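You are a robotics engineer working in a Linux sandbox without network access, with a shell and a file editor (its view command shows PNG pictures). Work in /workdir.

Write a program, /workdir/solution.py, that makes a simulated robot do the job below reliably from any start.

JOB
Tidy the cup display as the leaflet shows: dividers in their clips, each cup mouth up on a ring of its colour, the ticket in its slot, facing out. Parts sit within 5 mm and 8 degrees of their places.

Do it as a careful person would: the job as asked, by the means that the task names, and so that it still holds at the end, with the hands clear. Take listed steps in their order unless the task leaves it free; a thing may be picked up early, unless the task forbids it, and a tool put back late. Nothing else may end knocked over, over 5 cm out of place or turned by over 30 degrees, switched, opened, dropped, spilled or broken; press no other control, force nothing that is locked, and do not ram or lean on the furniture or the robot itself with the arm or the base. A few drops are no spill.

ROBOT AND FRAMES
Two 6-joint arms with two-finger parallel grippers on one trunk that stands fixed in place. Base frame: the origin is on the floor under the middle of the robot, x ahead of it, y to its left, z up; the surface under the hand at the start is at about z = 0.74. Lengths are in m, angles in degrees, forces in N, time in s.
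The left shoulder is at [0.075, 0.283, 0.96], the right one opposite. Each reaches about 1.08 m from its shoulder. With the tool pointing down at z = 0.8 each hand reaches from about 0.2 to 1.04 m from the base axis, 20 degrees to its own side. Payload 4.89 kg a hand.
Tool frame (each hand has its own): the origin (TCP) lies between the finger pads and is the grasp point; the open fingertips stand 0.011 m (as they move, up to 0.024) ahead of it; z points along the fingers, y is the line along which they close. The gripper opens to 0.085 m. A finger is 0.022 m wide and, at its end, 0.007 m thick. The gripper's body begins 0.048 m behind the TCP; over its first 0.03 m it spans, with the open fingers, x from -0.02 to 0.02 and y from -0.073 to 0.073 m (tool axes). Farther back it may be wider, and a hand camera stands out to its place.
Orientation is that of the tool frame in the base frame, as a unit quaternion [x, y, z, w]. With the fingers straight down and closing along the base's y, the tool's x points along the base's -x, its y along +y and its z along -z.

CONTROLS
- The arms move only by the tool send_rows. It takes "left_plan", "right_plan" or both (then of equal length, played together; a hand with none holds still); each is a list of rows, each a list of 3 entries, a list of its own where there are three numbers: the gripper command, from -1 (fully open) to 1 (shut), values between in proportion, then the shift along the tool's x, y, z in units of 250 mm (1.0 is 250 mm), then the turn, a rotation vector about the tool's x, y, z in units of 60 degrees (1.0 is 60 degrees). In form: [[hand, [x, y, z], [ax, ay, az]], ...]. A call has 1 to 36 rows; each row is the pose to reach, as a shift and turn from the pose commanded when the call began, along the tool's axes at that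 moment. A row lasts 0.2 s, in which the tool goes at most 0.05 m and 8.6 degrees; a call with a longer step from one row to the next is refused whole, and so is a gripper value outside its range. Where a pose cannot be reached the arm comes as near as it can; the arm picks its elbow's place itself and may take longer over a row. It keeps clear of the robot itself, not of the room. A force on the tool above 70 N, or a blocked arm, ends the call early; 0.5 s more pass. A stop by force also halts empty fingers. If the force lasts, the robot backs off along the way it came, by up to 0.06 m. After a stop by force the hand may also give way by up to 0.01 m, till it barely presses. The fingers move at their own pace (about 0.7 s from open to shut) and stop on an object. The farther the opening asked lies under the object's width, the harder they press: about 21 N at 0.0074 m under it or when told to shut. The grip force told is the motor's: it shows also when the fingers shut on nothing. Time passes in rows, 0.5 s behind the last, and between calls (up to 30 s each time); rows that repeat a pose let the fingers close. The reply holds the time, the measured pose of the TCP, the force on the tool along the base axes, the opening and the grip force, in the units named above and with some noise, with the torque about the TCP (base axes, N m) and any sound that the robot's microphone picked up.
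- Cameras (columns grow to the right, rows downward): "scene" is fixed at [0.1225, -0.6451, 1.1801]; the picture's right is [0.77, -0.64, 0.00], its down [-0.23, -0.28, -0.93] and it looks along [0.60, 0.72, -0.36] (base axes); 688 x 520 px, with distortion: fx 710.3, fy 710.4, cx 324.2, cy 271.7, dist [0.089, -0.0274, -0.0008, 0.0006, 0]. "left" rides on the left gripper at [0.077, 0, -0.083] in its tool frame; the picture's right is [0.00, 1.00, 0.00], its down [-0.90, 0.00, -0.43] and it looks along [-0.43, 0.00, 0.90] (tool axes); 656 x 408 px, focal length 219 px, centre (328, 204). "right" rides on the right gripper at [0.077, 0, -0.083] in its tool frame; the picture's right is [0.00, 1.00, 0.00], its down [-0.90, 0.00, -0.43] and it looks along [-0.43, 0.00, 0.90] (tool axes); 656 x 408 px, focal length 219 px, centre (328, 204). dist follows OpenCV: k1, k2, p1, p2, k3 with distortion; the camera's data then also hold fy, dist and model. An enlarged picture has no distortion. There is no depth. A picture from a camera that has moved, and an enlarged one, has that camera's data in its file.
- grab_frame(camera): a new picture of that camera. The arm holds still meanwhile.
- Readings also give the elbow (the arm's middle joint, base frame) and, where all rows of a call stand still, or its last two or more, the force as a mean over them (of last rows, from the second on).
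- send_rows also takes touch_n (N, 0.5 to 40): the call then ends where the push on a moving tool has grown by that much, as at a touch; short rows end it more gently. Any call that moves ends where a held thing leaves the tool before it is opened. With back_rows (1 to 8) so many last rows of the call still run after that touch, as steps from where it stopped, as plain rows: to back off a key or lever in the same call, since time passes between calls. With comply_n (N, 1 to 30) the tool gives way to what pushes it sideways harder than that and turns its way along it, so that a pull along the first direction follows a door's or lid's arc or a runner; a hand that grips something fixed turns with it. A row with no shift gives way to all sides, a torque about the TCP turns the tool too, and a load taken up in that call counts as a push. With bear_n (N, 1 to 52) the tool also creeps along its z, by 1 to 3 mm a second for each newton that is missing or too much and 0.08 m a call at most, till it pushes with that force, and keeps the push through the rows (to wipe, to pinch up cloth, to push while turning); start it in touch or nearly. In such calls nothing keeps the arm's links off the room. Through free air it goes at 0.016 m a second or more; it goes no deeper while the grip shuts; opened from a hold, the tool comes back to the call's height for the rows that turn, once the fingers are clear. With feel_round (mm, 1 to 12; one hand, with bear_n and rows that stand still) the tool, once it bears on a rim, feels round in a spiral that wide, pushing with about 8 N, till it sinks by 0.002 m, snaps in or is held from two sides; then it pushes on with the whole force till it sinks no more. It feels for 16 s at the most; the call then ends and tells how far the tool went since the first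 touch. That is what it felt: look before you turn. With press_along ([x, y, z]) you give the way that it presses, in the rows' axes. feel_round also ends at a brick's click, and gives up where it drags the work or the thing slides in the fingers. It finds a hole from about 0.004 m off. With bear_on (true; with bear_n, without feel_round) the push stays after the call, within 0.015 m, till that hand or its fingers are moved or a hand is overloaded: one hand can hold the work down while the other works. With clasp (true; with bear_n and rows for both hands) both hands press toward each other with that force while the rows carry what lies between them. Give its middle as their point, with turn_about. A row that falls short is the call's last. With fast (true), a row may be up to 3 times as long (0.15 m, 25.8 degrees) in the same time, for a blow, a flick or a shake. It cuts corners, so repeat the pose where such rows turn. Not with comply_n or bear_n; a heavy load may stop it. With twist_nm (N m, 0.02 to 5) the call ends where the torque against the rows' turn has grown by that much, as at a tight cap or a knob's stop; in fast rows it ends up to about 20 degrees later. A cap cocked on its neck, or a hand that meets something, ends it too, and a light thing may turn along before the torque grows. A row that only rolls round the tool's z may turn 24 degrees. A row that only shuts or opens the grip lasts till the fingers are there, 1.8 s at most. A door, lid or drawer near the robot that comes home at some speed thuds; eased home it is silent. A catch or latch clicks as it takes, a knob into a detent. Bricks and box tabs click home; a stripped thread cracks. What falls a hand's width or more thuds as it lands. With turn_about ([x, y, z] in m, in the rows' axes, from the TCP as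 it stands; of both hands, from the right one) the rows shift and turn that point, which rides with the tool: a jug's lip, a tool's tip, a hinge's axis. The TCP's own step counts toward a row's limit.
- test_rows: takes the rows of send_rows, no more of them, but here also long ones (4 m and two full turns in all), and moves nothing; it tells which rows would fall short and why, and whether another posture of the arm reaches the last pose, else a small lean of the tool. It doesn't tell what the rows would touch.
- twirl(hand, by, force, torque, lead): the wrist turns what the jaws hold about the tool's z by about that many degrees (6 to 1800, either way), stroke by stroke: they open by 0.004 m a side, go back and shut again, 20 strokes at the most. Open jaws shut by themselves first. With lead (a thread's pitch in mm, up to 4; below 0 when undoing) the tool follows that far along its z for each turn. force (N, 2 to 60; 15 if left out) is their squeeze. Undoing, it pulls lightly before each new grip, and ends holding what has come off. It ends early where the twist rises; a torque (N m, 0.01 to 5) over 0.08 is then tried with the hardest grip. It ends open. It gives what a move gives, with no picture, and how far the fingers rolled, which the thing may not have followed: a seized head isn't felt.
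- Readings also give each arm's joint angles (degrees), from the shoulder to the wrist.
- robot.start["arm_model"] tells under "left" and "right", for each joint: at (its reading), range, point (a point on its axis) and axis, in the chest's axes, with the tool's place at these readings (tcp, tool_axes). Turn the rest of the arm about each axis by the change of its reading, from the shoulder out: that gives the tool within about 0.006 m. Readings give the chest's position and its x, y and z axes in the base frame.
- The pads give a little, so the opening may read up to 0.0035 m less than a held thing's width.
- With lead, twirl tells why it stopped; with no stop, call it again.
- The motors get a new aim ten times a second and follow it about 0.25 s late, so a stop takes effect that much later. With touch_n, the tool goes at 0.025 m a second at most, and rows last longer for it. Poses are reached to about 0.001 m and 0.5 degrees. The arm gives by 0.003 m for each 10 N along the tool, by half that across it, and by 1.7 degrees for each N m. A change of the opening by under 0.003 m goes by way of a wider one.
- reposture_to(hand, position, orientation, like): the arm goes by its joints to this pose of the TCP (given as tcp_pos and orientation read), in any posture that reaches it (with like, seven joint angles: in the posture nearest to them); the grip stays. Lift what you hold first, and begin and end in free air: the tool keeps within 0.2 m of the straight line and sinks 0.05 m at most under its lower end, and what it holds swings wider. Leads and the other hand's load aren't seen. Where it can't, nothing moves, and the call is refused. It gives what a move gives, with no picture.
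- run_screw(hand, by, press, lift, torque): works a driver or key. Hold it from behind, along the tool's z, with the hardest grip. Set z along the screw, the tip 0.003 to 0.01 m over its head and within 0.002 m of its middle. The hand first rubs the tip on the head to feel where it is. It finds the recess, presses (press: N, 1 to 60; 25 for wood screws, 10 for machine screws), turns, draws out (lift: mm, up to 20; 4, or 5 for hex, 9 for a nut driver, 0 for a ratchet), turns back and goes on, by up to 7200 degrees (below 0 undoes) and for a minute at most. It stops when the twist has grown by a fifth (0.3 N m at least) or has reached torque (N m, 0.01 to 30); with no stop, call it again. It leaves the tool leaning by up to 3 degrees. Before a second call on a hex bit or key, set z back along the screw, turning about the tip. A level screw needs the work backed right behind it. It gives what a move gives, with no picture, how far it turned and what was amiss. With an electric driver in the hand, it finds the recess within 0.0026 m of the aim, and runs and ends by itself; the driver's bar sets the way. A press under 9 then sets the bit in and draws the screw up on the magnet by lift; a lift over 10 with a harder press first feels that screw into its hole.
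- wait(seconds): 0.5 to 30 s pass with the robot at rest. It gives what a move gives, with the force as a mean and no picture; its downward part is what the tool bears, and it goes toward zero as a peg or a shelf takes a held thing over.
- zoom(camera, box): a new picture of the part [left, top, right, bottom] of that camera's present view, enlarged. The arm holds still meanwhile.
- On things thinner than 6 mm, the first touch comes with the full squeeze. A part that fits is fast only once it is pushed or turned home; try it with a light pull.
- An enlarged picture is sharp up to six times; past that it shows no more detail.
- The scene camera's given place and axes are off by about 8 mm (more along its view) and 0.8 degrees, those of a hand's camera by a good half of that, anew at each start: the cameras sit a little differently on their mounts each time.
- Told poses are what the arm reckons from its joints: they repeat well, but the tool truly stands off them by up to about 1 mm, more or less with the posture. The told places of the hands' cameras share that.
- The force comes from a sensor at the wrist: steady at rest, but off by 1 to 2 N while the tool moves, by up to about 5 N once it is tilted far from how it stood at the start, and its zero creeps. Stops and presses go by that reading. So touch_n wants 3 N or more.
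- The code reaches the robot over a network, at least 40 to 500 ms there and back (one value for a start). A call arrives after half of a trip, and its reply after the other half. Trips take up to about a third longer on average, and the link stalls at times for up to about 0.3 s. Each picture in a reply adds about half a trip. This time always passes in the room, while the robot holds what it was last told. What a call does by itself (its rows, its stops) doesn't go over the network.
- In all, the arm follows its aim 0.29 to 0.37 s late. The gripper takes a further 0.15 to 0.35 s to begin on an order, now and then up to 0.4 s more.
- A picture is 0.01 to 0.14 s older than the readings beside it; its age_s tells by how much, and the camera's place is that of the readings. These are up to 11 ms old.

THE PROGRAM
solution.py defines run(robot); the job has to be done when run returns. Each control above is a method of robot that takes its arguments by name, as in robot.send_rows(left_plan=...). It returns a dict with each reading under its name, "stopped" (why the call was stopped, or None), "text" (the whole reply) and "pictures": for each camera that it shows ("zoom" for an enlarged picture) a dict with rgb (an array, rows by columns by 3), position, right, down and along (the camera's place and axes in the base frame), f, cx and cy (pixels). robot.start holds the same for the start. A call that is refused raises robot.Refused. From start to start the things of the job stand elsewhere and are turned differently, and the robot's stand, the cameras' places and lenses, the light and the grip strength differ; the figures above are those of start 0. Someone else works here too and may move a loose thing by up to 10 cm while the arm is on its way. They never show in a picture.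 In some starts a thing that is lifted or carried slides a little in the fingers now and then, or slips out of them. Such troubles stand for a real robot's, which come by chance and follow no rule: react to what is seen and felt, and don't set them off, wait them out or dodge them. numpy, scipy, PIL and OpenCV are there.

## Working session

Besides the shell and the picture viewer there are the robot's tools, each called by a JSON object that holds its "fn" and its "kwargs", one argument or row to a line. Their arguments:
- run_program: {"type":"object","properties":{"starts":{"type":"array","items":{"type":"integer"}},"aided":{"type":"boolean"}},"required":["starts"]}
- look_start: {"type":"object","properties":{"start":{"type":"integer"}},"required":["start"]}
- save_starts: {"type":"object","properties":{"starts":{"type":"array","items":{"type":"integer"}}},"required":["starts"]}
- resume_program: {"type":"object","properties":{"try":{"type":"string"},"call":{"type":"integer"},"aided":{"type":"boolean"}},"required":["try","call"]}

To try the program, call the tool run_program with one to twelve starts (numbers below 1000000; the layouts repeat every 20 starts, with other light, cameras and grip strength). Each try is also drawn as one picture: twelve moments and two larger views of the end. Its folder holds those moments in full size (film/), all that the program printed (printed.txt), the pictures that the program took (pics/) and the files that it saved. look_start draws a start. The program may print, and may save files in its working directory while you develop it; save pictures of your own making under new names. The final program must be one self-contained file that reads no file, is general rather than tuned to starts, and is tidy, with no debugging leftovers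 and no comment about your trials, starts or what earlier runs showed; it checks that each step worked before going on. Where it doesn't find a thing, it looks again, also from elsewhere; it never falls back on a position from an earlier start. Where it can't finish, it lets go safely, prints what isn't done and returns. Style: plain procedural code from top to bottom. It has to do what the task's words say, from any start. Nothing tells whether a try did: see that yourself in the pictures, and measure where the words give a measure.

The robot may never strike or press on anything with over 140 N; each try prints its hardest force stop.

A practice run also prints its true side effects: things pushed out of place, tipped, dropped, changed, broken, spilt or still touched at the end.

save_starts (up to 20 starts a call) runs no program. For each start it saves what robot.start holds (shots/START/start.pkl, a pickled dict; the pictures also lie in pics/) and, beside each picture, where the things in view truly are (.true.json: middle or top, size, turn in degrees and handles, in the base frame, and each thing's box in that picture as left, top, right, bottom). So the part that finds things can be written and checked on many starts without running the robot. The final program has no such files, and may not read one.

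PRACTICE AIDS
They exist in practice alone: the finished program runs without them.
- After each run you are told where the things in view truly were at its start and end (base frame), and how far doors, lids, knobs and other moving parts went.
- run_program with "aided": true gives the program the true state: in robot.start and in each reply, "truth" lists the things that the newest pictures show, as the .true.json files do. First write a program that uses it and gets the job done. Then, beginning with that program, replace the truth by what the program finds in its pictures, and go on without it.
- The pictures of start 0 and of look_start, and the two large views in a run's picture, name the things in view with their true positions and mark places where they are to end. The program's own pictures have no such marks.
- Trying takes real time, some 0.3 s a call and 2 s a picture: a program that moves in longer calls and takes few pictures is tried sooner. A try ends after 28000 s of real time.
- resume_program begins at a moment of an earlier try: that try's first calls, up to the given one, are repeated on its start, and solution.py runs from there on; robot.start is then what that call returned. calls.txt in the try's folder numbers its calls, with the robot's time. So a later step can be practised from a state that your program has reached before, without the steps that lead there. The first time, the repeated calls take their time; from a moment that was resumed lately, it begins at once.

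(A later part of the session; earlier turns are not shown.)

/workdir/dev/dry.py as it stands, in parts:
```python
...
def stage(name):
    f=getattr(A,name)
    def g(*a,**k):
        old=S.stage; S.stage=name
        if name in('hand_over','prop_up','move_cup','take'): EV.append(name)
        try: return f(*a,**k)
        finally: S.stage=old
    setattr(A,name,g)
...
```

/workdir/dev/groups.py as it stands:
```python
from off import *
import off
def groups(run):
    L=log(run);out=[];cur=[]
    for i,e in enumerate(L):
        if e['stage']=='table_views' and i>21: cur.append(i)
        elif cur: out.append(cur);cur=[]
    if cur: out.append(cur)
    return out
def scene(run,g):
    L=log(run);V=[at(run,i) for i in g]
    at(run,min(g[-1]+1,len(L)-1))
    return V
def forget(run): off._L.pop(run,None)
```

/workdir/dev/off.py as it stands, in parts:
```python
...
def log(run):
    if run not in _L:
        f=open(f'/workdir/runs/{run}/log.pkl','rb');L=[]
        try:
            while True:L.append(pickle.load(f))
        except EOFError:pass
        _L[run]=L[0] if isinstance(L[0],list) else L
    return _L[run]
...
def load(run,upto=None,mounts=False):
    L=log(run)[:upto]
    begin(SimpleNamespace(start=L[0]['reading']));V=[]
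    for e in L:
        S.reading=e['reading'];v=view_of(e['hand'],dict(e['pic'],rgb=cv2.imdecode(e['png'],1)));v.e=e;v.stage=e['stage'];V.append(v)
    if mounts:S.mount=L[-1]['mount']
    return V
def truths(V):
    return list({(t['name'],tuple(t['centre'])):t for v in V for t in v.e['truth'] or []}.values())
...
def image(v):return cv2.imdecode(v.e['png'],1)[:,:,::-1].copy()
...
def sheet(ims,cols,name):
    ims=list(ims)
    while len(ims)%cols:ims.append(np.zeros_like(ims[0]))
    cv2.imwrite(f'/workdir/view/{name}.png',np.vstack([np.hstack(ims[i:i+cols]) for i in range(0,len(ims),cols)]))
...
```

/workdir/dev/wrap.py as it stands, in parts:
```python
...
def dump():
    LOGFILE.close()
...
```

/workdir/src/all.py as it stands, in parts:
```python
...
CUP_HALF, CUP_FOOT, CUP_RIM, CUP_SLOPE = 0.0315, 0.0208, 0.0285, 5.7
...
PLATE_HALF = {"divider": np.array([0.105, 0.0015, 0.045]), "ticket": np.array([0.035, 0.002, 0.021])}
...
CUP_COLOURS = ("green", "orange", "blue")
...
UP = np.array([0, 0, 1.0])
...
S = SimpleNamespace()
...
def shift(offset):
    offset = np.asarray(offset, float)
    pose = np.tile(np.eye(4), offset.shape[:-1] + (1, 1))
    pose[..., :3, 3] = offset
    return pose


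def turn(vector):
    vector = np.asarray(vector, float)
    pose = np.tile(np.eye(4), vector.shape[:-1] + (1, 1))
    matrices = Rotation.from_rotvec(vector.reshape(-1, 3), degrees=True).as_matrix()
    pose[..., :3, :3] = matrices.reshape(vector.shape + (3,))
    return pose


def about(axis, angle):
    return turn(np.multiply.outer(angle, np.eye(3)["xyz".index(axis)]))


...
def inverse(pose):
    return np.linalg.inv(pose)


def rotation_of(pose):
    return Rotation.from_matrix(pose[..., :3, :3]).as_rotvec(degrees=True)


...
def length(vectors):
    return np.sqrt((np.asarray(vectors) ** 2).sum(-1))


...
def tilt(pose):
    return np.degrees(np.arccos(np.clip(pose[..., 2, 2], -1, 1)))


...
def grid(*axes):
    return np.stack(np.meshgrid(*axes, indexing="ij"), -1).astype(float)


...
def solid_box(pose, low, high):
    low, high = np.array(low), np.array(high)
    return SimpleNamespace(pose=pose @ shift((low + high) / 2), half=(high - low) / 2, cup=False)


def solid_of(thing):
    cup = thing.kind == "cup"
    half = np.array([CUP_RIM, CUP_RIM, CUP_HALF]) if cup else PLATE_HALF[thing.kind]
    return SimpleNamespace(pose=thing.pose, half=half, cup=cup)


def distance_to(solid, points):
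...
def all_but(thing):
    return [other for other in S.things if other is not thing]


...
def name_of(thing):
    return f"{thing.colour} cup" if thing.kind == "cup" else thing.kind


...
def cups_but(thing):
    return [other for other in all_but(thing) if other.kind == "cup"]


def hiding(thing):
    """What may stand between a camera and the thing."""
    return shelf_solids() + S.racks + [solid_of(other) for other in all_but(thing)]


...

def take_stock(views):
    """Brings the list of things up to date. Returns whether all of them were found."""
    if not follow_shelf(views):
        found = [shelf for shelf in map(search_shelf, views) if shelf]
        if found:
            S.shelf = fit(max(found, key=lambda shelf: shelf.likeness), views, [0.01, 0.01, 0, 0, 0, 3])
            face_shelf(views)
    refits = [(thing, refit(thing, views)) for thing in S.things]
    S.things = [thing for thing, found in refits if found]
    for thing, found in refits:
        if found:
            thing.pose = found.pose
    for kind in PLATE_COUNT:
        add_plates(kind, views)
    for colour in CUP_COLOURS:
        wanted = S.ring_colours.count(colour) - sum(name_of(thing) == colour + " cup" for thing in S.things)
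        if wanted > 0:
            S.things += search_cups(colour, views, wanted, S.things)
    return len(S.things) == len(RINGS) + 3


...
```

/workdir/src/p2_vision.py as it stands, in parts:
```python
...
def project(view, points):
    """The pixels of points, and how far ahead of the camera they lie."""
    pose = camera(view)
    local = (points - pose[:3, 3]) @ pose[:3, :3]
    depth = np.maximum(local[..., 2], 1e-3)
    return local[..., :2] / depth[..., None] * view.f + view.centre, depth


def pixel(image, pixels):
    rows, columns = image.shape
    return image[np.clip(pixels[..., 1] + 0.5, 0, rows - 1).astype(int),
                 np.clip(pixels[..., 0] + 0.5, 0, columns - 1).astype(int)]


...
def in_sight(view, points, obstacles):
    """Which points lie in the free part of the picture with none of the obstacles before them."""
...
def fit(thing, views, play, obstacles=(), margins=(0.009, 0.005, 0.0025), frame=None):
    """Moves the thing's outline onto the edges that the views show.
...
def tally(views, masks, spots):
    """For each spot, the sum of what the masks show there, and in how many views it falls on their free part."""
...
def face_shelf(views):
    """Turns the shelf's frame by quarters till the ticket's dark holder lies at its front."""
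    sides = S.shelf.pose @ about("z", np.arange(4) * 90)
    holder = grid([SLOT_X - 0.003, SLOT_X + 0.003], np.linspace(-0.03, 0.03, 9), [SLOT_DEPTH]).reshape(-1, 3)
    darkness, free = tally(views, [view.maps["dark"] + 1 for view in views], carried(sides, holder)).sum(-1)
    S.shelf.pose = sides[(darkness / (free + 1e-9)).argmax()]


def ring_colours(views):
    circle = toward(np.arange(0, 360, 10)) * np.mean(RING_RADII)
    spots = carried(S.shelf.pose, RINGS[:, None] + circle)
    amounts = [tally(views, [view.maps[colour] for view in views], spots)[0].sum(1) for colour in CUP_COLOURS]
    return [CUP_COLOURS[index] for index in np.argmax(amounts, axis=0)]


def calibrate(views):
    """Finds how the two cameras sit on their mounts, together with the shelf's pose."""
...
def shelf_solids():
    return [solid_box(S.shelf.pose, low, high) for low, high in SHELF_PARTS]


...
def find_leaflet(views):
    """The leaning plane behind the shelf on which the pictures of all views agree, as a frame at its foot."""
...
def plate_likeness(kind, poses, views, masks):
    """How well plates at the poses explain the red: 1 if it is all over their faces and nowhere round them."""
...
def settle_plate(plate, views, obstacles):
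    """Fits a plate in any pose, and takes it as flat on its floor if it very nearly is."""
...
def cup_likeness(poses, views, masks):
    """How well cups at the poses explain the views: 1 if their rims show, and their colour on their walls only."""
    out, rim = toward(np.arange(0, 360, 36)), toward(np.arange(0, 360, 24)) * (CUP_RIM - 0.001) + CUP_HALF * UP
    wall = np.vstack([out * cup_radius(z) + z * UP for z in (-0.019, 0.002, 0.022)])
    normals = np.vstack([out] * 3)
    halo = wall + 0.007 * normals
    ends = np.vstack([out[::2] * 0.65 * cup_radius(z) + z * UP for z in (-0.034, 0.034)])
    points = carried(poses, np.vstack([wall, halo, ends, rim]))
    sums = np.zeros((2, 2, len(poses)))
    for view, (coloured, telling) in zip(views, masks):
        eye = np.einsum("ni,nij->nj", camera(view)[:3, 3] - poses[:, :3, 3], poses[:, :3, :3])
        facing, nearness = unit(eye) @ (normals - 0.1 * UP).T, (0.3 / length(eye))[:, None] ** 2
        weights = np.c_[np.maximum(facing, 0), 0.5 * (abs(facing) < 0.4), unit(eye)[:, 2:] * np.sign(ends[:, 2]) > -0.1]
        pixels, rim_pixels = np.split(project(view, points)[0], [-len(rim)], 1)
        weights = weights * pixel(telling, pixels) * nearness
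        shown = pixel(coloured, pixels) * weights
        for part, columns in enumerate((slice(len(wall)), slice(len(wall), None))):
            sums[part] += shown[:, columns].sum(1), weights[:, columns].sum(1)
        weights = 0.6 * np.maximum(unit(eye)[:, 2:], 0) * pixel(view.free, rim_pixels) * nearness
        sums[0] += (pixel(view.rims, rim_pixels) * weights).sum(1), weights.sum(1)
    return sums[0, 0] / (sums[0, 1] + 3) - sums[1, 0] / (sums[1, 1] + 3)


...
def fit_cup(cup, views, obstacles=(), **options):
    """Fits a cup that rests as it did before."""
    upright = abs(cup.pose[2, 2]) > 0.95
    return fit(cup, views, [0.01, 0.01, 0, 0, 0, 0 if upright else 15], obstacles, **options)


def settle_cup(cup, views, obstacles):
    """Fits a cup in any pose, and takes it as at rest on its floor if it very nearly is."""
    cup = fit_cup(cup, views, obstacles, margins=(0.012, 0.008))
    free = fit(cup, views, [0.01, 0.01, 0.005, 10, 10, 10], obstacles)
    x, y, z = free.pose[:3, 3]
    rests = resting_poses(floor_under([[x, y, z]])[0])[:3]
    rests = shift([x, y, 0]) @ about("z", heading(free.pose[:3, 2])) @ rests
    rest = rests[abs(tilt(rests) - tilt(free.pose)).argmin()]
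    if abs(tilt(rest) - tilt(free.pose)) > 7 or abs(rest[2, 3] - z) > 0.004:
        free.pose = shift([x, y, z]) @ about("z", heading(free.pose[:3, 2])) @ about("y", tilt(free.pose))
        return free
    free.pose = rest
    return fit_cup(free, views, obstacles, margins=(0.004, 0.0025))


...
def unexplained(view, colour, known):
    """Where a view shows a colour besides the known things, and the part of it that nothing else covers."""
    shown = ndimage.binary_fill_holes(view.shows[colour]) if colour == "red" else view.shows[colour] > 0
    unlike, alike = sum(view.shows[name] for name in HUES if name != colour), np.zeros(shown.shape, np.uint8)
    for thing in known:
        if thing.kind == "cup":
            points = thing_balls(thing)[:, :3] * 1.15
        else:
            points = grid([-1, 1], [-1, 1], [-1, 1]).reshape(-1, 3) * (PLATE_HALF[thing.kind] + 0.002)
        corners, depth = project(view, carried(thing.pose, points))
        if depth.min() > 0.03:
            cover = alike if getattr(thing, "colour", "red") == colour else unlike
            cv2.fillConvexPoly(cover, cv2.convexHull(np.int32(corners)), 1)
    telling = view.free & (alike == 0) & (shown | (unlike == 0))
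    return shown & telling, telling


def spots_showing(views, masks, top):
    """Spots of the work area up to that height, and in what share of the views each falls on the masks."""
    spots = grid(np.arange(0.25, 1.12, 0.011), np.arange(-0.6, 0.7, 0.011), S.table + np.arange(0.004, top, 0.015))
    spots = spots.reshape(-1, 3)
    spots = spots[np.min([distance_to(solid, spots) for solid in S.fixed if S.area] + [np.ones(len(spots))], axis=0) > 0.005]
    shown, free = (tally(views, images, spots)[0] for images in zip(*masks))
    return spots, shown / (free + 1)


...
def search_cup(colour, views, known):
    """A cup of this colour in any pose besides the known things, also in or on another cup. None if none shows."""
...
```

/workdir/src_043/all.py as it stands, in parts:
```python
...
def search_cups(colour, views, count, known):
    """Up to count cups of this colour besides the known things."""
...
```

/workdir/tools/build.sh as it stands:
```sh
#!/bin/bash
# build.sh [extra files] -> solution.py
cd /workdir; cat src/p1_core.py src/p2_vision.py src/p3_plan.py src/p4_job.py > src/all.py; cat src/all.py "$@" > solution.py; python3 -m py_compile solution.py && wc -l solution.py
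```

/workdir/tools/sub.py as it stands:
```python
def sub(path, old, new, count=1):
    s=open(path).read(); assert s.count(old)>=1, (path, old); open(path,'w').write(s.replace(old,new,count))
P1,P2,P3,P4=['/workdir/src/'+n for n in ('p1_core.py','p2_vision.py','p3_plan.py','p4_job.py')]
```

```bash
cd /workdir/dev && cat > t34.py <<'E'
from groups import *
def one(run,g,colour,centre,drop=None,tag=''):
    V=scene(run,g) if isinstance(g,list) else g
    known=[t for t in S.things if t is not drop and (centre is None or length(t.pose[:3,3]-centre)>0.012)]
    t0=time.time(); c=A.search_cup(colour,V,known)
    if c is None: print(run,tag,colour,None);return
    print(run,tag,len(V),colour,'score %.2f seen %.2f/%d'%(c.score,c.seen,c.expected),'tilt %.0f'%tilt(c.pose),'err',None if centre is None else np.round((c.pose[:3,3]-centre)*1000,1), np.round(c.pose[:3,3],3),'%.0fs'%(time.time()-t0),flush=True)
if __name__=='__main__':
  for run,a,col,c in [('034_start133',50,'green',[0.613,-0.018,0.846]),('034_start133',71,'green',[0.61,0.001,0.787]),('034_start133',96,'green',[0.464,-0.03,0.771]),('034_start133',134,'green',[0.464,-0.03,0.771]),
     ('034_start123',102,'orange',[0.605,0.037,0.832]),('034_start123',145,'orange',[0.614,0.043,0.832]),('034_start123',145,'green',[0.622,0.038,0.783]),('043_start123',2,'orange',[0.642,0.154,0.789])]:
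    for n in (10,20):
        one(run,list(range(a,a+n)),col,np.array(c))
    if a in (96,102,2):
        for col2 in CUP_COLOURS:
            if col2!=col: one(run,list(range(a,a+20)),col2,None,tag='wrong colour')
E
python3 t34.py
```

```text
034_start133  10 green score 0.89 seen 0.81/408 tilt 0 err [-0.4 -0.7  0.6] [ 0.613 -0.019  0.847] 1s
034_start133  20 green score 0.91 seen 0.21/703 tilt 0 err [-0.4 -0.7  0.6] [ 0.613 -0.019  0.847] 2s
034_start133  10 green score 0.85 seen 0.84/414 tilt 13 err [-0.3 -0.6  0.7] [0.61  0.    0.788] 1s
034_start133  20 green score 0.86 seen 0.85/799 tilt 13 err [-0.2 -0.8  0.8] [0.61  0.    0.788] 2s
034_start133  10 green score 0.78 seen 0.95/269 tilt 0 err [-0.5 -0.6  0.5] [ 0.463 -0.031  0.771] 1s
034_start133  20 green score 0.79 seen 0.92/547 tilt 0 err [-0.4 -0.6  0.5] [ 0.464 -0.031  0.771] 2s
034_start133 wrong colour 20 orange score 0.68 seen 0.21/214 tilt 137 err None [0.798 0.038 0.797] 2s
034_start133 wrong colour 20 blue score 0.53 seen 0.20/814 tilt 27 err None [ 0.866 -0.032  0.79 ] 2s
034_start133  10 green score 0.78 seen 0.94/268 tilt 0 err [-0.5 -0.5  0.5] [ 0.464 -0.03   0.771] 1s
034_start133  20 green score 0.80 seen 0.92/577 tilt 0 err [-0.4 -0.5  0.5] [ 0.464 -0.031  0.771] 2s
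034_start123  10 orange score 0.81 seen 0.35/141 tilt 157 err [-3.4  2.8  6.8] [0.602 0.04  0.839] 1s
034_start123  20 orange score 0.88 seen 0.26/231 tilt 151 err [-2.8  2.4 -3.1] [0.602 0.039 0.829] 2s
034_start123 wrong colour 20 green score 0.67 seen 0.99/512 tilt 0 err None [ 0.687 -0.097  0.784] 2s
034_start123 wrong colour 20 blue score 0.56 seen 0.15/542 tilt 49 err None [ 0.864 -0.115  0.789] 2s
034_start123  10 orange score 0.74 seen 0.32/136 tilt 152 err [ 0.8  9.7 -1.6] [0.615 0.053 0.83 ] 1s
034_start123  20 orange score 0.70 seen 0.26/240 tilt 155 err [ 0.5 12.6  0.5] [0.615 0.056 0.833] 2s
034_start123  10 green score 0.66 seen 0.25/318 tilt 13 err [-19.2 -42.7  55.5] [ 0.603 -0.005  0.839] 1s
034_start123  20 green score 0.63 seen 0.22/514 tilt 24 err [ -1.9 -55.9  44.3] [ 0.62  -0.018  0.827] 2s
043_start123  10 orange score 0.83 seen 0.89/382 tilt 1 err [ 0.2 -0.2  0.1] [0.642 0.154 0.789] 1s
043_start123  20 orange score 0.89 seen 0.96/664 tilt 1 err [ 0.3 -0.3  0.2] [0.642 0.154 0.789] 2s
043_start123 wrong colour 20 green score 0.64 seen 0.28/1003 tilt 52 err None [ 0.88  -0.207  0.769] 2s
043_start123 wrong colour 20 blue score 0.57 seen 0.41/742 tilt 54 err None [ 0.877 -0.074  0.786] 2s
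```

```bash
cd /workdir && python3 - <<'E'
import sys; sys.path.insert(0,'/workdir/tools')
from sub import *
s=open(P2).read()
a=s.index('def spots_showing')
s=s[:a]+'''def in_bounds(spots, room):
    """Which spots have that much room within the work area, once it is marked off."""
    return np.all([distance_to(solid, spots) > room for solid in S.fixed], axis=0) | (not S.area)


def spots_showing(views, masks, top):
    """Spots up to that height over the table, and in what share of the views each falls on what the masks show."""
    spots = grid(np.arange(0.25, 1.12, 0.011), np.arange(-0.6, 0.7, 0.011), S.table + np.arange(0.004, top, 0.015))
    spots = spots[in_bounds(spots, 0.005)]
    shown, free = (tally(views, images, spots)[0] for images in zip(*masks))
    return spots, shown / (free + 1)


def climb(likeness, spots, leans, size):
    """The pose that scores best and its score, found by random steps from guesses at the spots."""
    turns = (about("z", np.arange(0, 360, 15))[:, None] @ about("x", leans)).reshape(-1, 4, 4)
    poses = shift(spots) @ S.chance.choice(turns, len(spots))
    for spread in np.geomspace(1, 0.1, 9):
        scores = likeness(poses)
        best = poses[np.argsort(-scores)[:30]]
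        steps = S.chance.normal(size=(30, 30, 6)) * spread * np.repeat([0.008, 0.7 / size], 3)
        poses = np.concatenate([best, (best @ shift(steps[..., :3]) @ turn(steps[..., 3:])).reshape(-1, 4, 4)])
    return best[0], scores.max()


def search_fallen(kind, views, known, near=None):
    """A plate of this kind in any pose besides the known things, or None. It may be known to lie near a point."""
    masks = [unexplained(view, "red", known) for view in views]
    spots, share = spots_showing(views, masks, 0.1)
    if near is not None:
        share[length(spots - near) > 0.035] = -1
    pose, score = climb(lambda poses: plate_likeness(kind, poses, views, masks),
                        S.chance.choice(spots[share >= 0.6 * share.max()], 9000),
                        [0, 45, 70, 90, 110, 135], length(PLATE_HALF[kind]))
    obstacles = shelf_solids() + S.racks + [solid_of(thing) for thing in known]
    plate = settle_plate(SimpleNamespace(kind=kind, pose=pose, read=False), views, obstacles)
    return plate if score > 0.45 and plate.seen > 0.6 else None


def search_cup(colour, views, known):
    """A cup of this colour in any pose besides the known things, also in or on another cup. None if none shows."""
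    masks = [unexplained(view, colour, known) for view in views]
    blobs = [(cv2.dilate(cv2.erode(np.uint8(shown), np.ones((3, 3))), np.ones((13, 13))) & telling, telling)
             for shown, telling in masks]
    spots, share = spots_showing(views, blobs, 0.13)
    odds = share ** 3 * (spots[:, 2] > S.table + 0.015) + 1e-9
    obstacles = shelf_solids() + [solid_of(thing) for thing in known]

    def likeness(poses):
        middles = poses[:, :3, 3]
        apart = np.all([length(middles - thing.pose[:3, 3]) > 0.012 for thing in known], axis=0)
        return cup_likeness(poses, views, masks) * apart * in_bounds(middles, 0.018)

    for _ in range(3):
        guesses = S.chance.choice(spots, 4000, p=odds / odds.sum()) + S.chance.uniform(-0.006, 0.006, (4000, 3))
        pose = climb(likeness, guesses, [0, 0, 35, 83, 83, 130, 180], 0.07)[0]
        near = pose[:3, 3] + S.chance.normal(size=(1000, 3)) * 0.006
        poses = [pose, pose @ about("x", 180), climb(likeness, near, [0, 0, 15, 30, 45], 0.1)[0]]
        fits = [settle_cup(SimpleNamespace(kind="cup", colour=colour, pose=pose), views, obstacles) for pose in poses]
        cup = max(fits, key=lambda cup: cup.seen + likeness(cup.pose[None])[0])
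        cup.score = likeness(cup.pose[None])[0]
        dyed = [fit_cup(SimpleNamespace(**vars(cup) | {"colour": name}), views, obstacles, margins=(0.0025,)) for name in CUP_COLOURS]
        if cup.seen > 0.5 and cup.score > 0.4 and max(dyed, key=lambda cup: cup.seen).colour == colour:
            return cup
        odds[length(spots - pose[:3, 3]) < 0.04] = 1e-9
    return None
'''
open(P2,'w').write(s)
sub(P4,'''    for colour in CUP_COLOURS:
        wanted = S.ring_colours.count(colour) - sum(name_of(thing) == colour + " cup" for thing in S.things)
        if wanted > 0:
            S.things += search_cups(colour, views, wanted, S.things)
''','''    for colour in 2 * CUP_COLOURS:
        add_cups(colour, views)
''')
sub(P4,'''def take_stock(views):''','''def add_cups(colour, views):
    while sum(name_of(thing) == colour + " cup" for thing in S.things) < S.ring_colours.count(colour):
        cup = search_cup(colour, views, S.things)
        if not cup:
            return
        S.things.append(cup)


def take_stock(views):''')
E
tools/build.sh; cd dev; python3 t34.py
```

```text
2052 solution.py
034_start133  10 green score 0.88 seen 0.86/408 tilt 0 err [-0.4 -0.7  0.6] [ 0.613 -0.019  0.847] 2s
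034_start133  20 green score 0.84 seen 0.92/702 tilt 0 err [-0.4 -0.7  0.6] [ 0.613 -0.019  0.847] 4s
034_start133  10 green score 0.82 seen 0.84/418 tilt 13 err [-0.5 -0.7  0.7] [0.61  0.    0.788] 2s
034_start133  20 green score 0.83 seen 0.84/798 tilt 12 err [-0.3 -0.9  0.9] [0.61  0.    0.788] 4s
034_start133  10 green score 0.73 seen 0.96/268 tilt 0 err [-0.5 -0.6  0.5] [ 0.463 -0.031  0.771] 2s
034_start133  20 green score 0.77 seen 0.92/547 tilt 0 err [-0.4 -0.6  0.5] [ 0.464 -0.031  0.771] 4s
034_start133 wrong colour orange None
034_start133 wrong colour blue None
034_start133  10 green score 0.71 seen 0.95/267 tilt 0 err [-0.5 -0.5  0.5] [ 0.464 -0.031  0.771] 2s
034_start133  20 green score 0.77 seen 0.92/577 tilt 0 err [-0.4 -0.5  0.5] [ 0.464 -0.031  0.771] 4s
034_start123  10 orange score 0.82 seen 0.94/428 tilt 36 err [ 0.3 -0.2  0.9] [0.605 0.037 0.833] 2s
034_start123  20 orange score 0.85 seen 0.92/620 tilt 36 err [0.2 0.  0.8] [0.605 0.037 0.833] 4s
034_start123 wrong colour green None
034_start123 wrong colour blue None
034_start123  10 orange score 0.79 seen 0.96/372 tilt 35 err [ 0.7 -0.5  1.2] [0.615 0.042 0.833] 2s
034_start123  20 orange score 0.83 seen 0.94/656 tilt 35 err [ 0.8 -0.3  0.9] [0.615 0.043 0.833] 4s
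034_start123  green None
034_start123  green None
043_start123  10 orange score 0.80 seen 0.87/383 tilt 1 err [ 0.2 -0.2  0.1] [0.642 0.154 0.789] 2s
043_start123  20 orange score 0.85 seen 0.97/665 tilt 1 err [ 0.3 -0.3  0.2] [0.642 0.154 0.789] 3s
043_start123 wrong colour green None
043_start123 wrong colour blue None
```

```bash
cd /workdir/dev && cat > t35.py <<'E'
from groups import *
V=scene('034_start133',list(range(50,70)))
obst=shelf_solids()+[solid_of(t) for t in S.things]
r=np.random.default_rng(1)
for k in range(14):
    pose=shift(np.array([0.613,-0.019,0.847])+r.normal(size=3)*0.001)@turn(r.normal(size=3)*2)@about('z',r.uniform(0,360))
    c=SimpleNamespace(kind='cup',colour='green',pose=pose)
    a=fit_cup(c,V,obst,margins=(0.012,0.008)); f=fit(a,V,[0.01,0.01,0.005,10,10,10],obst)
    print(round(a.seen,2),round(f.seen,2),np.round(f.pose[:3,3],4),round(tilt(f.pose),1),np.round(rotation_of(f.pose@inverse(a.pose)),1))
E
python3 t35.py
```

```text
0.78 0.89 [ 0.613 -0.019  0.847] 0.4 [ 2.1 -1.8 -9.7]
0.87 0.89 [ 0.613 -0.019  0.847] 0.5 [ -0.8  -1.1 -22.6]
0.89 0.9 [ 0.613 -0.019  0.847] 0.4 [ 0.3  1.9 -0.9]
0.52 0.89 [ 0.613 -0.019  0.847] 0.5 [ 5.1  3.7 -3.4]
0.59 0.9 [ 0.613 -0.019  0.847] 0.4 [  2.    0.8 -16.2]
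0.85 0.91 [ 0.613 -0.019  0.847] 0.4 [-0.6  0.1 13.5]
0.91 0.11 [ 0.613 -0.019  0.847] 0.4 [-0.5  0.1 20.9]
0.86 0.9 [ 0.613 -0.019  0.847] 0.5 [-1.9  1.1 15.3]
0.91 0.91 [ 0.613 -0.019  0.847] 0.4 [ 0.4  0.3 13.4]
0.91 0.89 [ 0.613 -0.019  0.847] 0.5 [-0.7 -1.4 19.1]
0.91 0.89 [ 0.613 -0.019  0.847] 0.5 [ -2.1  -0.2 -19.2]
0.89 0.91 [ 0.613 -0.019  0.847] 0.5 [ -2.    0.1 -14.7]
0.9 0.88 [ 0.613 -0.019  0.847] 0.5 [-0.4 -0.6 10. ]
0.58 0.56 [ 0.613 -0.019  0.847] 0.5 [-3.2  4.4 24.1]
```

```bash
cd /workdir && python3 - <<'E'
import sys; sys.path.insert(0,'/workdir/tools')
from sub import *
sub(P2,"free = fit(cup, views, [0.01, 0.01, 0.005, 10, 10, 10], obstacles)","free = fit(cup, views, [0.008, 0.008, 0.008, 10, 10, 0], obstacles, frame=cup.pose)")
E
tools/build.sh; cd dev; cat > t36.py <<'E'
from groups import *
runs=sorted(p.split('/')[-1] for p in glob.glob('/workdir/runs/03[24]_*'))[int(sys.argv[1])::2]
for run in runs:
    out=[]
    for g in groups(run)[:2]:
        if len(g)<10: continue
        V=scene(run,g[:10]); 
        for t in cups_but(None):
            t0=time.time(); c=A.search_cup(t.colour,V,all_but(t))
            if c is None: out.append(f'MISS[{g[0]} {t.colour} {np.round(t.pose[:3,3],3)} {tilt(t.pose):.0f}]')
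            else:
                e=length(c.pose[:3,3]-t.pose[:3,3])*1000; a=np.degrees(np.arccos(np.clip(c.pose[:3,2]@t.pose[:3,2],-1,1)))
                out.append(f'{c.seen:.1f}' if e<3 and a<6 else f'BAD[{g[0]} {t.colour} {np.round(t.pose[:3,3],3)} {tilt(t.pose):.0f} -> {np.round(c.pose[:3,3],3)} {a:.0f} seen {c.seen:.2f} sc {c.score:.2f}]')
    print(run,' '.join(out),flush=True); forget(run)
E
(python3 t36.py 0 > /tmp/a0.txt 2>&1 & python3 t36.py 1 > /tmp/a1.txt 2>&1; wait); cat /tmp/a0.txt /tmp/a1.txt
```

```text
2052 solution.py
032_start100 0.8 0.7 0.8 0.9 0.7 0.8 0.8 0.8 1.0 0.7 0.8 0.9 0.7 0.9 0.8 0.8 1.0 0.9
032_start104 0.8 0.7 0.8 1.0 0.9 0.9 0.9 0.8 0.8 0.8 0.7 0.8 1.0 0.8 0.9 0.8 0.8
032_start110 0.8 0.7 0.8 0.8 0.9 0.9 0.8 0.8 1.0 0.8 0.7 0.8 0.8 0.9 0.9 0.9 0.8 0.9
034_start121 0.8 0.7 0.8 0.9 0.8 BAD[23 orange [0.442 0.201 0.771] 0 -> [ 0.706 -0.047  0.733] 93 seen 0.73 sc 0.46] 0.8 0.8 0.9 0.8 0.7 0.9 0.9 0.8 MISS[37 orange [0.442 0.201 0.771] 0] 0.9 0.8 0.9
034_start130 0.8 0.8 0.8 0.9 0.8 0.8 0.7 0.8 0.8 0.9 0.8 0.9 0.8 0.9 0.8 0.8 0.8 0.8
034_start135 0.9 0.8 0.9 0.9 0.8 1.0 0.8 0.9 0.9 0.9 0.8 1.0 0.9 0.9 0.8 0.9 0.9 0.9
032_start102 0.8 0.8 0.9 1.0 0.8 MISS[23 orange [0.491 0.332 0.771] 0] 0.8 0.9 0.8 0.9 0.8 0.8 1.0 0.9 0.9 0.8 0.9
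032_start107 0.8 0.9 0.7 0.9 0.7 1.0 0.9 0.8 0.9 0.9 0.8 0.7 1.0 0.8 0.9 0.9 0.9 0.9
032_start119 0.8 0.9 MISS[23 orange [0.748 0.228 0.765] 83] 1.0 0.9 0.8 MISS[23 green [ 0.58  -0.208  0.765] 83] 0.9 0.9 0.8 0.9 0.8 1.0 0.9 0.8 0.8 1.0 0.9
034_start123 0.7 0.9 0.9 0.9 MISS[30 orange [0.497 0.39  0.772] 0] 0.9 0.8 BAD[30 blue [ 0.664 -0.254  0.772] 0 -> [ 0.653 -0.251  0.768] 57 seen 0.53 sc 0.58] 0.7 0.8 1.0 0.9 1.0 0.9 0.9 0.8 0.9
034_start133 BAD[50 green [ 0.732 -0.009  0.783] 0 -> [ 0.613 -0.019  0.847] 0 seen 0.94 sc 0.84] BAD[50 green [0.833 0.395 0.765] 83 -> [ 0.613 -0.019  0.847] 83 seen 0.94 sc 0.83] 0.9 0.8 0.7 0.9 0.9 0.6 BAD[71 green [ 0.732 -0.009  0.783] 0 -> [0.61  0.    0.788] 13 seen 0.85 sc 0.82] BAD[71 green [0.833 0.396 0.765] 83 -> [0.61  0.    0.788] 83 seen 0.84 sc 0.82] 1.0 0.8 0.9 0.9 0.9 0.6
034_start138 0.8 0.9 0.9 1.0 0.9 1.0 0.9 0.8 0.9
```

```bash
cd /workdir/dev; cat > t37.py <<'E'
from groups import *
_c=A.climb
def climb(l,spots,leans,size):
    r=_c(l,spots,leans,size)
    if size==0.07: print('    climb',np.round(r[0][:3,3],3),'%.0f'%tilt(r[0]),round(r[1],2),'guesses near',(length(spots-T)<0.015).sum(), 'true',l(TP[None]).round(2))
    return r
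A.climb=climb
ims=[]
for run,a,p in (('034_start121',23,[0.442,0.201,0.771]),('032_start102',23,[0.491,0.332,0.771]),('032_start119',23,[0.748,0.228,0.765]),('032_start119',23,[0.58,-0.208,0.765]),('034_start123',30,[0.497,0.39,0.772]),('034_start123',30,[0.664,-0.254,0.772])):
    V=scene(run,list(range(a,a+10))); t=min(cups_but(None),key=lambda t:length(t.pose[:3,3]-p)); T=t.pose[:3,3];TP=t.pose
    print(run,t.colour,p, settle_cup(t,V,hiding(t)).seen); c=A.search_cup(t.colour,V,all_but(t)); print(c and (c.seen,c.score))
    vs=sorted(V,key=lambda v:-in_sight(v,T+np.array([[0,0,.02],[.02,0,0],[-.02,0,0],[0,.02,0],[0,-.02,0]]),hiding(t)).sum())[:3]
    for v in vs:
        c=project(v,T)[0].astype(int); x,y=np.clip(c[0],60,596),np.clip(c[1],60,348)
        im=image(v); m=im.copy(); m[unexplained(v,t.colour,all_but(t))[0]]=(255,0,255)
        ims+= [cv2.resize(k[y-60:y+60,x-60:x+60],None,fx=1.5,fy=1.5) for k in (im,m)]
    forget(run)
sheet(ims,6,'a')
E
python3 t37.py
```

```text
034_start121 orange [0.442, 0.201, 0.771] 0.9695431472081218
    climb [ 0.717 -0.046  0.766] 158 0.82 guesses near 30 true [0.51]
    climb [ 0.718 -0.036  0.778] 153 0.8 guesses near 35 true [0.51]
    climb [ 0.681 -0.045  0.774] 133 0.85 guesses near 26 true [0.51]
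None
032_start102 orange [0.491, 0.332, 0.771] 0.9416909620991254
    climb [ 0.639 -0.017  0.788] 124 0.83 guesses near 33 true [0.71]
    climb [ 0.673 -0.006  0.789] 166 0.83 guesses near 43 true [0.71]
    climb [ 0.679 -0.006  0.802] 168 0.82 guesses near 65 true [0.71]
None
032_start119 orange [0.748, 0.228, 0.765] 0.8103837471783296
    climb [ 0.602 -0.151  0.773] 113 0.82 guesses near 112 true [0.67]
    climb [ 0.653 -0.132  0.76 ] 148 0.8 guesses near 141 true [0.67]
    climb [0.748 0.22  0.767] 112 0.76 guesses near 122 true [0.67]
(np.float64(0.8103837471783296), np.float64(0.6687113532670932))
032_start119 green [0.58, -0.208, 0.765] 0.6995708154506438
    climb [ 0.576 -0.193  0.821] 176 0.78 guesses near 259 true [0.71]
    climb [ 0.573 -0.198  0.78 ] 99 0.79 guesses near 417 true [0.71]
    climb [ 0.555 -0.186  0.801] 123 0.75 guesses near 0 true [0.71]
None
034_start123 orange [0.497, 0.39, 0.772] 0.9632107023411371
    climb [ 0.593 -0.243  0.82 ] 126 0.84 guesses near 41 true [0.8]
    climb [ 0.642 -0.234  0.82 ] 141 0.82 guesses near 39 true [0.8]
    climb [ 0.608 -0.233  0.845] 160 0.81 guesses near 55 true [0.8]
None
034_start123 blue [0.664, -0.254, 0.772] 0.8732394366197183
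    climb [ 0.607 -0.247  0.782] 32 0.72 guesses near 90 true [0.54]
    climb [ 0.653 -0.249  0.773] 58 0.71 guesses near 91 true [0.54]
(np.float64(0.5337837837837838), np.float64(0.5293313093018825))
```

View /workdir/view/a.png

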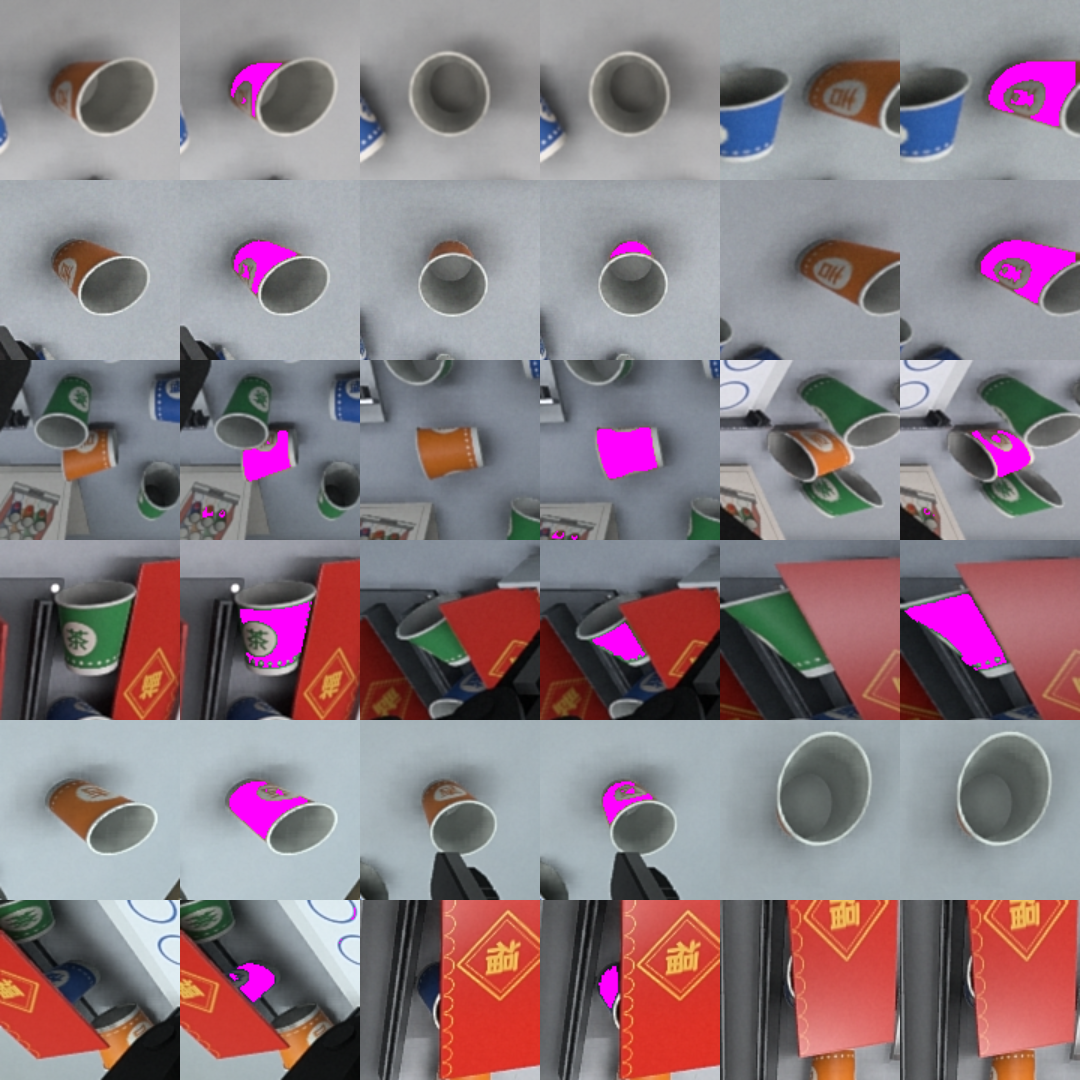

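```bash
cd /workdir && python3 - <<'E'
import sys; sys.path.insert(0,'/workdir/tools')
from sub import *
sub(P2,'''            cover = alike if getattr(thing, "colour", "red") == colour else unlike
''','''            shares = colour in ([thing.colour] if thing.kind == "cup" else ["red", "orange"])
            cover = alike if shares else unlike
''')
sub(P2,'''        weights = weights * pixel(telling, pixels) * nearness
        shown = pixel(coloured, pixels) * weights
''','''        weights = weights * (pixel(telling, pixels) + 0.1 * pixel(view.free, pixels)) * nearness
        shown = pixel(coloured, pixels) * weights
''')
sub(P2,'''        apart = np.all([length(middles - thing.pose[:3, 3]) > 0.012 for thing in known], axis=0)
        return cup_likeness(poses, views, masks) * apart * in_bounds(middles, 0.018)
''','''        apart = [length(middles - solid.pose[:3, 3]) > 0.012 if solid.cup else distance_to(solid, middles) > 0.018
                 for solid in obstacles] + [in_bounds(middles, 0.018), middles[:, 2] > S.table + 0.018]
        return cup_likeness(poses, views, masks) * np.all(apart, axis=0)
''')
E
tools/build.sh; cd dev; python3 t37.py
```

```text
2054 solution.py
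034_start121 orange [0.442, 0.201, 0.771] 0.9695431472081218
    climb [0.442 0.202 0.768] 1 0.66 guesses near 54 true [0.51]
(np.float64(0.9695431472081218), np.float64(0.621098946700079))
032_start102 orange [0.491, 0.332, 0.771] 0.9416909620991254
    climb [0.492 0.333 0.769] 1 0.76 guesses near 67 true [0.71]
(np.float64(0.9447674418604651), np.float64(0.7208499157681519))
032_start119 orange [0.748, 0.228, 0.765] 0.8103837471783296
    climb [0.747 0.232 0.764] 85 0.76 guesses near 156 true [0.68]
(np.float64(0.8103837471783296), np.float64(0.6735291148160215))
032_start119 green [0.58, -0.208, 0.765] 0.6995708154506438
    climb [ 0.572 -0.2    0.83 ] 175 0.75 guesses near 259 true [0.7]
    climb [ 0.577 -0.203  0.772] 90 0.76 guesses near 330 true [0.7]
(np.float64(0.6853448275862069), np.float64(0.7022597278130314))
034_start123 orange [0.497, 0.39, 0.772] 0.9632107023411371
    climb [0.497 0.391 0.771] 4 0.84 guesses near 66 true [0.8]
(np.float64(0.9632107023411371), np.float64(0.8075500206114743))
034_start123 blue [0.664, -0.254, 0.772] 0.8732394366197183
    climb [ 0.654 -0.252  0.777] 43 0.68 guesses near 90 true [0.52]
(np.float64(0.5231788079470199), np.float64(0.48802952051345877))
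```

```bash
cd /workdir && python3 - <<'E'
import sys; sys.path.insert(0,'/workdir/tools')
from sub import *
sub(P2,"* (CUP_RIM - 0.001) + CUP_HALF * UP","* (CUP_RIM - 0.0012) + (CUP_HALF - 0.0015) * UP")
sub(P2,"cup.seen > 0.5 and cup.score","cup.seen > 0.55 and cup.score")
E
tools/build.sh; cd dev; ls ../runs/*/log.pkl | cut -d/ -f3 | tr '\n' ' '; cat > t38.py <<'E'
from groups import *
seen={}
for p in sorted(glob.glob('/workdir/runs/*/log.pkl')):
    run=p.split('/')[-2]
    with open(p,'rb') as f:
        try: es=[pickle.load(f) for _ in range(5)]
        except Exception: continue
    if isinstance(es[0],dict) and es[4]['stage'] in('shelf_views','shelf') and es[4]['truth']: seen.setdefault(int(run.split('start')[1])%20,[]).append(run)
print({k:v[-1] for k,v in sorted(seen.items())})
json.dump([v[-1] for k,v in sorted(seen.items())],open('layouts.json','w'))
E
python3 t38.py
```

```text
2054 solution.py
004_start0 005_start0 006_start0 007_start18 007_start7 008_start1 008_start10 008_start13 008_start16 008_start18 008_start19 008_start4 008_start5 009_start0 009_start1 009_start3 010_start0 010_start1 010_start3 011_start1 011_start3 012_start1 012_start3 013_start0 013_start1 013_start2 013_start3 013_start4 013_start8 020_start10 020_start13 020_start15 020_start18 020_start19 020_start5 020_start6 020_start7 020_start9 021_start9 022_start9 023_start20 023_start21 023_start22 023_start23 023_start24 023_start28 023_start31 023_start32 023_start34 023_start36 023_start37 024_start0 024_start1 024_start10 024_start19 024_start2 024_start3 024_start4 024_start5 024_start6 024_start7 024_start8 024_start9 025_start0 025_start2 026_start1 026_start10 026_start19 026_start3 026_start4 026_start5 026_start6 026_start7 026_start8 026_start9 028_start9 029_start1 030_start1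 031_start1 032_start100 032_start102 032_start104 032_start107 032_start110 032_start119 033_start119 034_start121 034_start123 034_start130 034_start133 034_start135 034_start138 035_start121 036_start121 037_start121 038_start121 039_start121 040_start121 041_start121 042_start123 043_start123 {0: '032_start100', 1: '034_start121', 2: '032_start102', 3: '034_start123', 4: '032_start104', 5: '026_start5', 6: '026_start6', 7: '032_start107', 8: '026_start8', 9: '026_start9', 10: '034_start130', 13: '034_start133', 15: '034_start135', 18: '034_start138', 19: '032_start119'}
```

```bash
cd /workdir/dev; cat > t39.py <<'E'
from groups import *
runs=json.load(open('layouts.json'))+['023_start31','023_start32','023_start34','023_start36','023_start37']
for run in runs[int(sys.argv[1])::2]:
    L=log(run); n=next(k for k,e in enumerate(L) if e['stage'] not in ('','shelf_views','table_views','shelf','table'))
    V=load(run,n); S.fixed=[solid_box(np.eye(4), [0.2, -2, 0], [2, 2, S.table + 0.11])]
    close=[v for v in V if v.stage.startswith('shelf')]; wide=[v for v in V if v.stage.startswith('table')]
    if not close: print(run,'no stages',{e['stage'] for e in L[:30]}); continue
    S.shelf=max([s for s in map(search_shelf,V[:2]+close[:1]) if s],key=lambda s:s.likeness); face_shelf(V[:2])
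    c=calibrate(close); face_shelf(close); S.ring_colours=ring_colours(close); S.leaflet=find_leaflet(close+wide); t0=time.time(); ok=take_stock(close+wide)
    T=truths(V)
    print(run,n,ok,'%.0fs'%(time.time()-t0),' '.join('%.2f/%.2f/%s'%(t.seen,t.score,min((round(length(t.pose[:3,3]-u['centre'])*1000) for u in T if t.colour in u['name']),default='-')) for t in cups_but(None)),flush=True)
    forget(run)
E
(python3 t39.py 0 > /tmp/a0.txt 2>&1 & python3 t39.py 1 > /tmp/a1.txt 2>&1; wait); cat /tmp/a0.txt /tmp/a1.txt
```

```text
032_start100 22 True 36s 0.85/0.72/1 0.81/0.68/1 0.75/0.69/1 0.92/0.87/1 0.81/0.78/1 0.94/0.77/0 0.81/0.78/1 0.79/0.77/1 0.91/0.88/1
032_start102 22 True 39s 0.82/0.73/1 0.85/0.68/1 0.93/0.64/1 0.90/0.87/1 0.80/0.74/0 0.93/0.76/0 0.88/0.83/1 0.87/0.73/1 0.82/0.79/0
032_start104 22 True 41s 0.82/0.74/1 0.77/0.59/2 0.66/0.63/1 0.90/0.84/2 0.79/0.72/1 0.92/0.73/1 0.91/0.81/1 0.85/0.81/2 0.80/0.77/1
026_start6 22 True 48s 0.73/0.73/0 0.67/0.53/1 0.83/0.58/1 0.92/0.86/1 0.74/0.70/1 0.96/0.61/1 0.83/0.71/1 0.74/0.70/1 0.90/0.51/1
026_start8 22 True 39s 0.85/0.74/1 0.87/0.66/1 0.87/0.69/1 0.92/0.85/1 0.97/0.82/1 0.80/0.76/1 0.86/0.73/1 0.92/0.84/1 0.82/0.79/1
034_start130 22 True 36s 0.83/0.73/1 0.87/0.62/1 0.75/0.61/2 0.87/0.85/2 0.74/0.66/1 0.89/0.66/1 0.84/0.74/1 0.70/0.72/1 0.84/0.78/2
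034_start135 32 True 53s 0.84/0.68/1 0.93/0.67/1 0.85/0.68/1 0.92/0.84/1 0.95/0.79/1 0.80/0.69/0 0.86/0.77/0 0.82/0.74/1 0.88/0.77/1
032_start119 22 True 36s 0.94/0.71/1 0.84/0.69/1 0.73/0.63/1 0.94/0.85/1 0.91/0.82/1 0.83/0.70/1 0.86/0.79/0 0.92/0.80/1 0.80/0.75/1
Traceback (most recent call last):
  File "/workdir/dev/t39.py", line 4, in <module>
    L=log(run); n=next(k for k,e in enumerate(L) if e['stage'] not in ('','shelf_views','table_views','shelf','table'))
                  ~~~~^^^^^^^^^^^^^^^^^^^^^^^^^^^^^^^^^^^^^^^^^^^^^^^^^^^^^^^^^^^^^^^^^^^^^^^^^^^^^^^^^^^^^^^^^^^^^^^^^
StopIteration
034_start121 22 True 36s 0.81/0.69/1 0.68/0.58/0 0.84/0.58/1 0.90/0.84/1 0.79/0.70/1 0.97/0.67/0 0.85/0.82/0 0.81/0.75/1 0.89/0.67/1
034_start123 22 True 36s 0.82/0.73/1 0.92/0.70/1 0.72/0.64/1 0.94/0.86/1 0.85/0.77/1 0.96/0.80/2 0.90/0.82/1 0.87/0.76/1 0.88/0.76/1
026_start5 22 True 36s 0.79/0.78/1 0.87/0.62/1 0.70/0.58/1 0.93/0.84/1 0.77/0.72/0 0.86/0.58/1 0.83/0.81/1 0.86/0.81/1 0.88/0.79/1
032_start107 32 True 56s 0.93/0.69/1 0.80/0.66/0 0.60/0.63/1 0.92/0.83/1 0.77/0.64/1 0.96/0.73/1 0.88/0.79/0 0.88/0.80/1 0.76/0.72/0
026_start9 22 True 36s 0.84/0.74/1 0.75/0.65/1 0.91/0.65/1 0.89/0.77/1 0.94/0.85/1 0.92/0.74/1 0.81/0.81/1 0.84/0.83/1 0.86/0.80/1
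034_start133 22 True 37s 0.86/0.73/1 0.92/0.70/1 0.69/0.69/1 0.95/0.83/1 0.78/0.75/1 0.97/0.85/1 0.89/0.75/1 0.87/0.77/1 0.87/0.82/1
034_start138 23 True 37s 0.87/0.63/1 0.73/0.62/2 0.90/0.68/1 0.95/0.82/1 0.81/0.72/1 0.97/0.68/1 0.88/0.72/1 0.81/0.73/1 0.91/0.78/1
Traceback (most recent call last):
  File "/workdir/dev/t39.py", line 4, in <module>
    L=log(run); n=next(k for k,e in enumerate(L) if e['stage'] not in ('','shelf_views','table_views','shelf','table'))
                  ~~~~^^^^^^^^^^^^^^^^^^^^^^^^^^^^^^^^^^^^^^^^^^^^^^^^^^^^^^^^^^^^^^^^^^^^^^^^^^^^^^^^^^^^^^^^^^^^^^^^^
StopIteration
```

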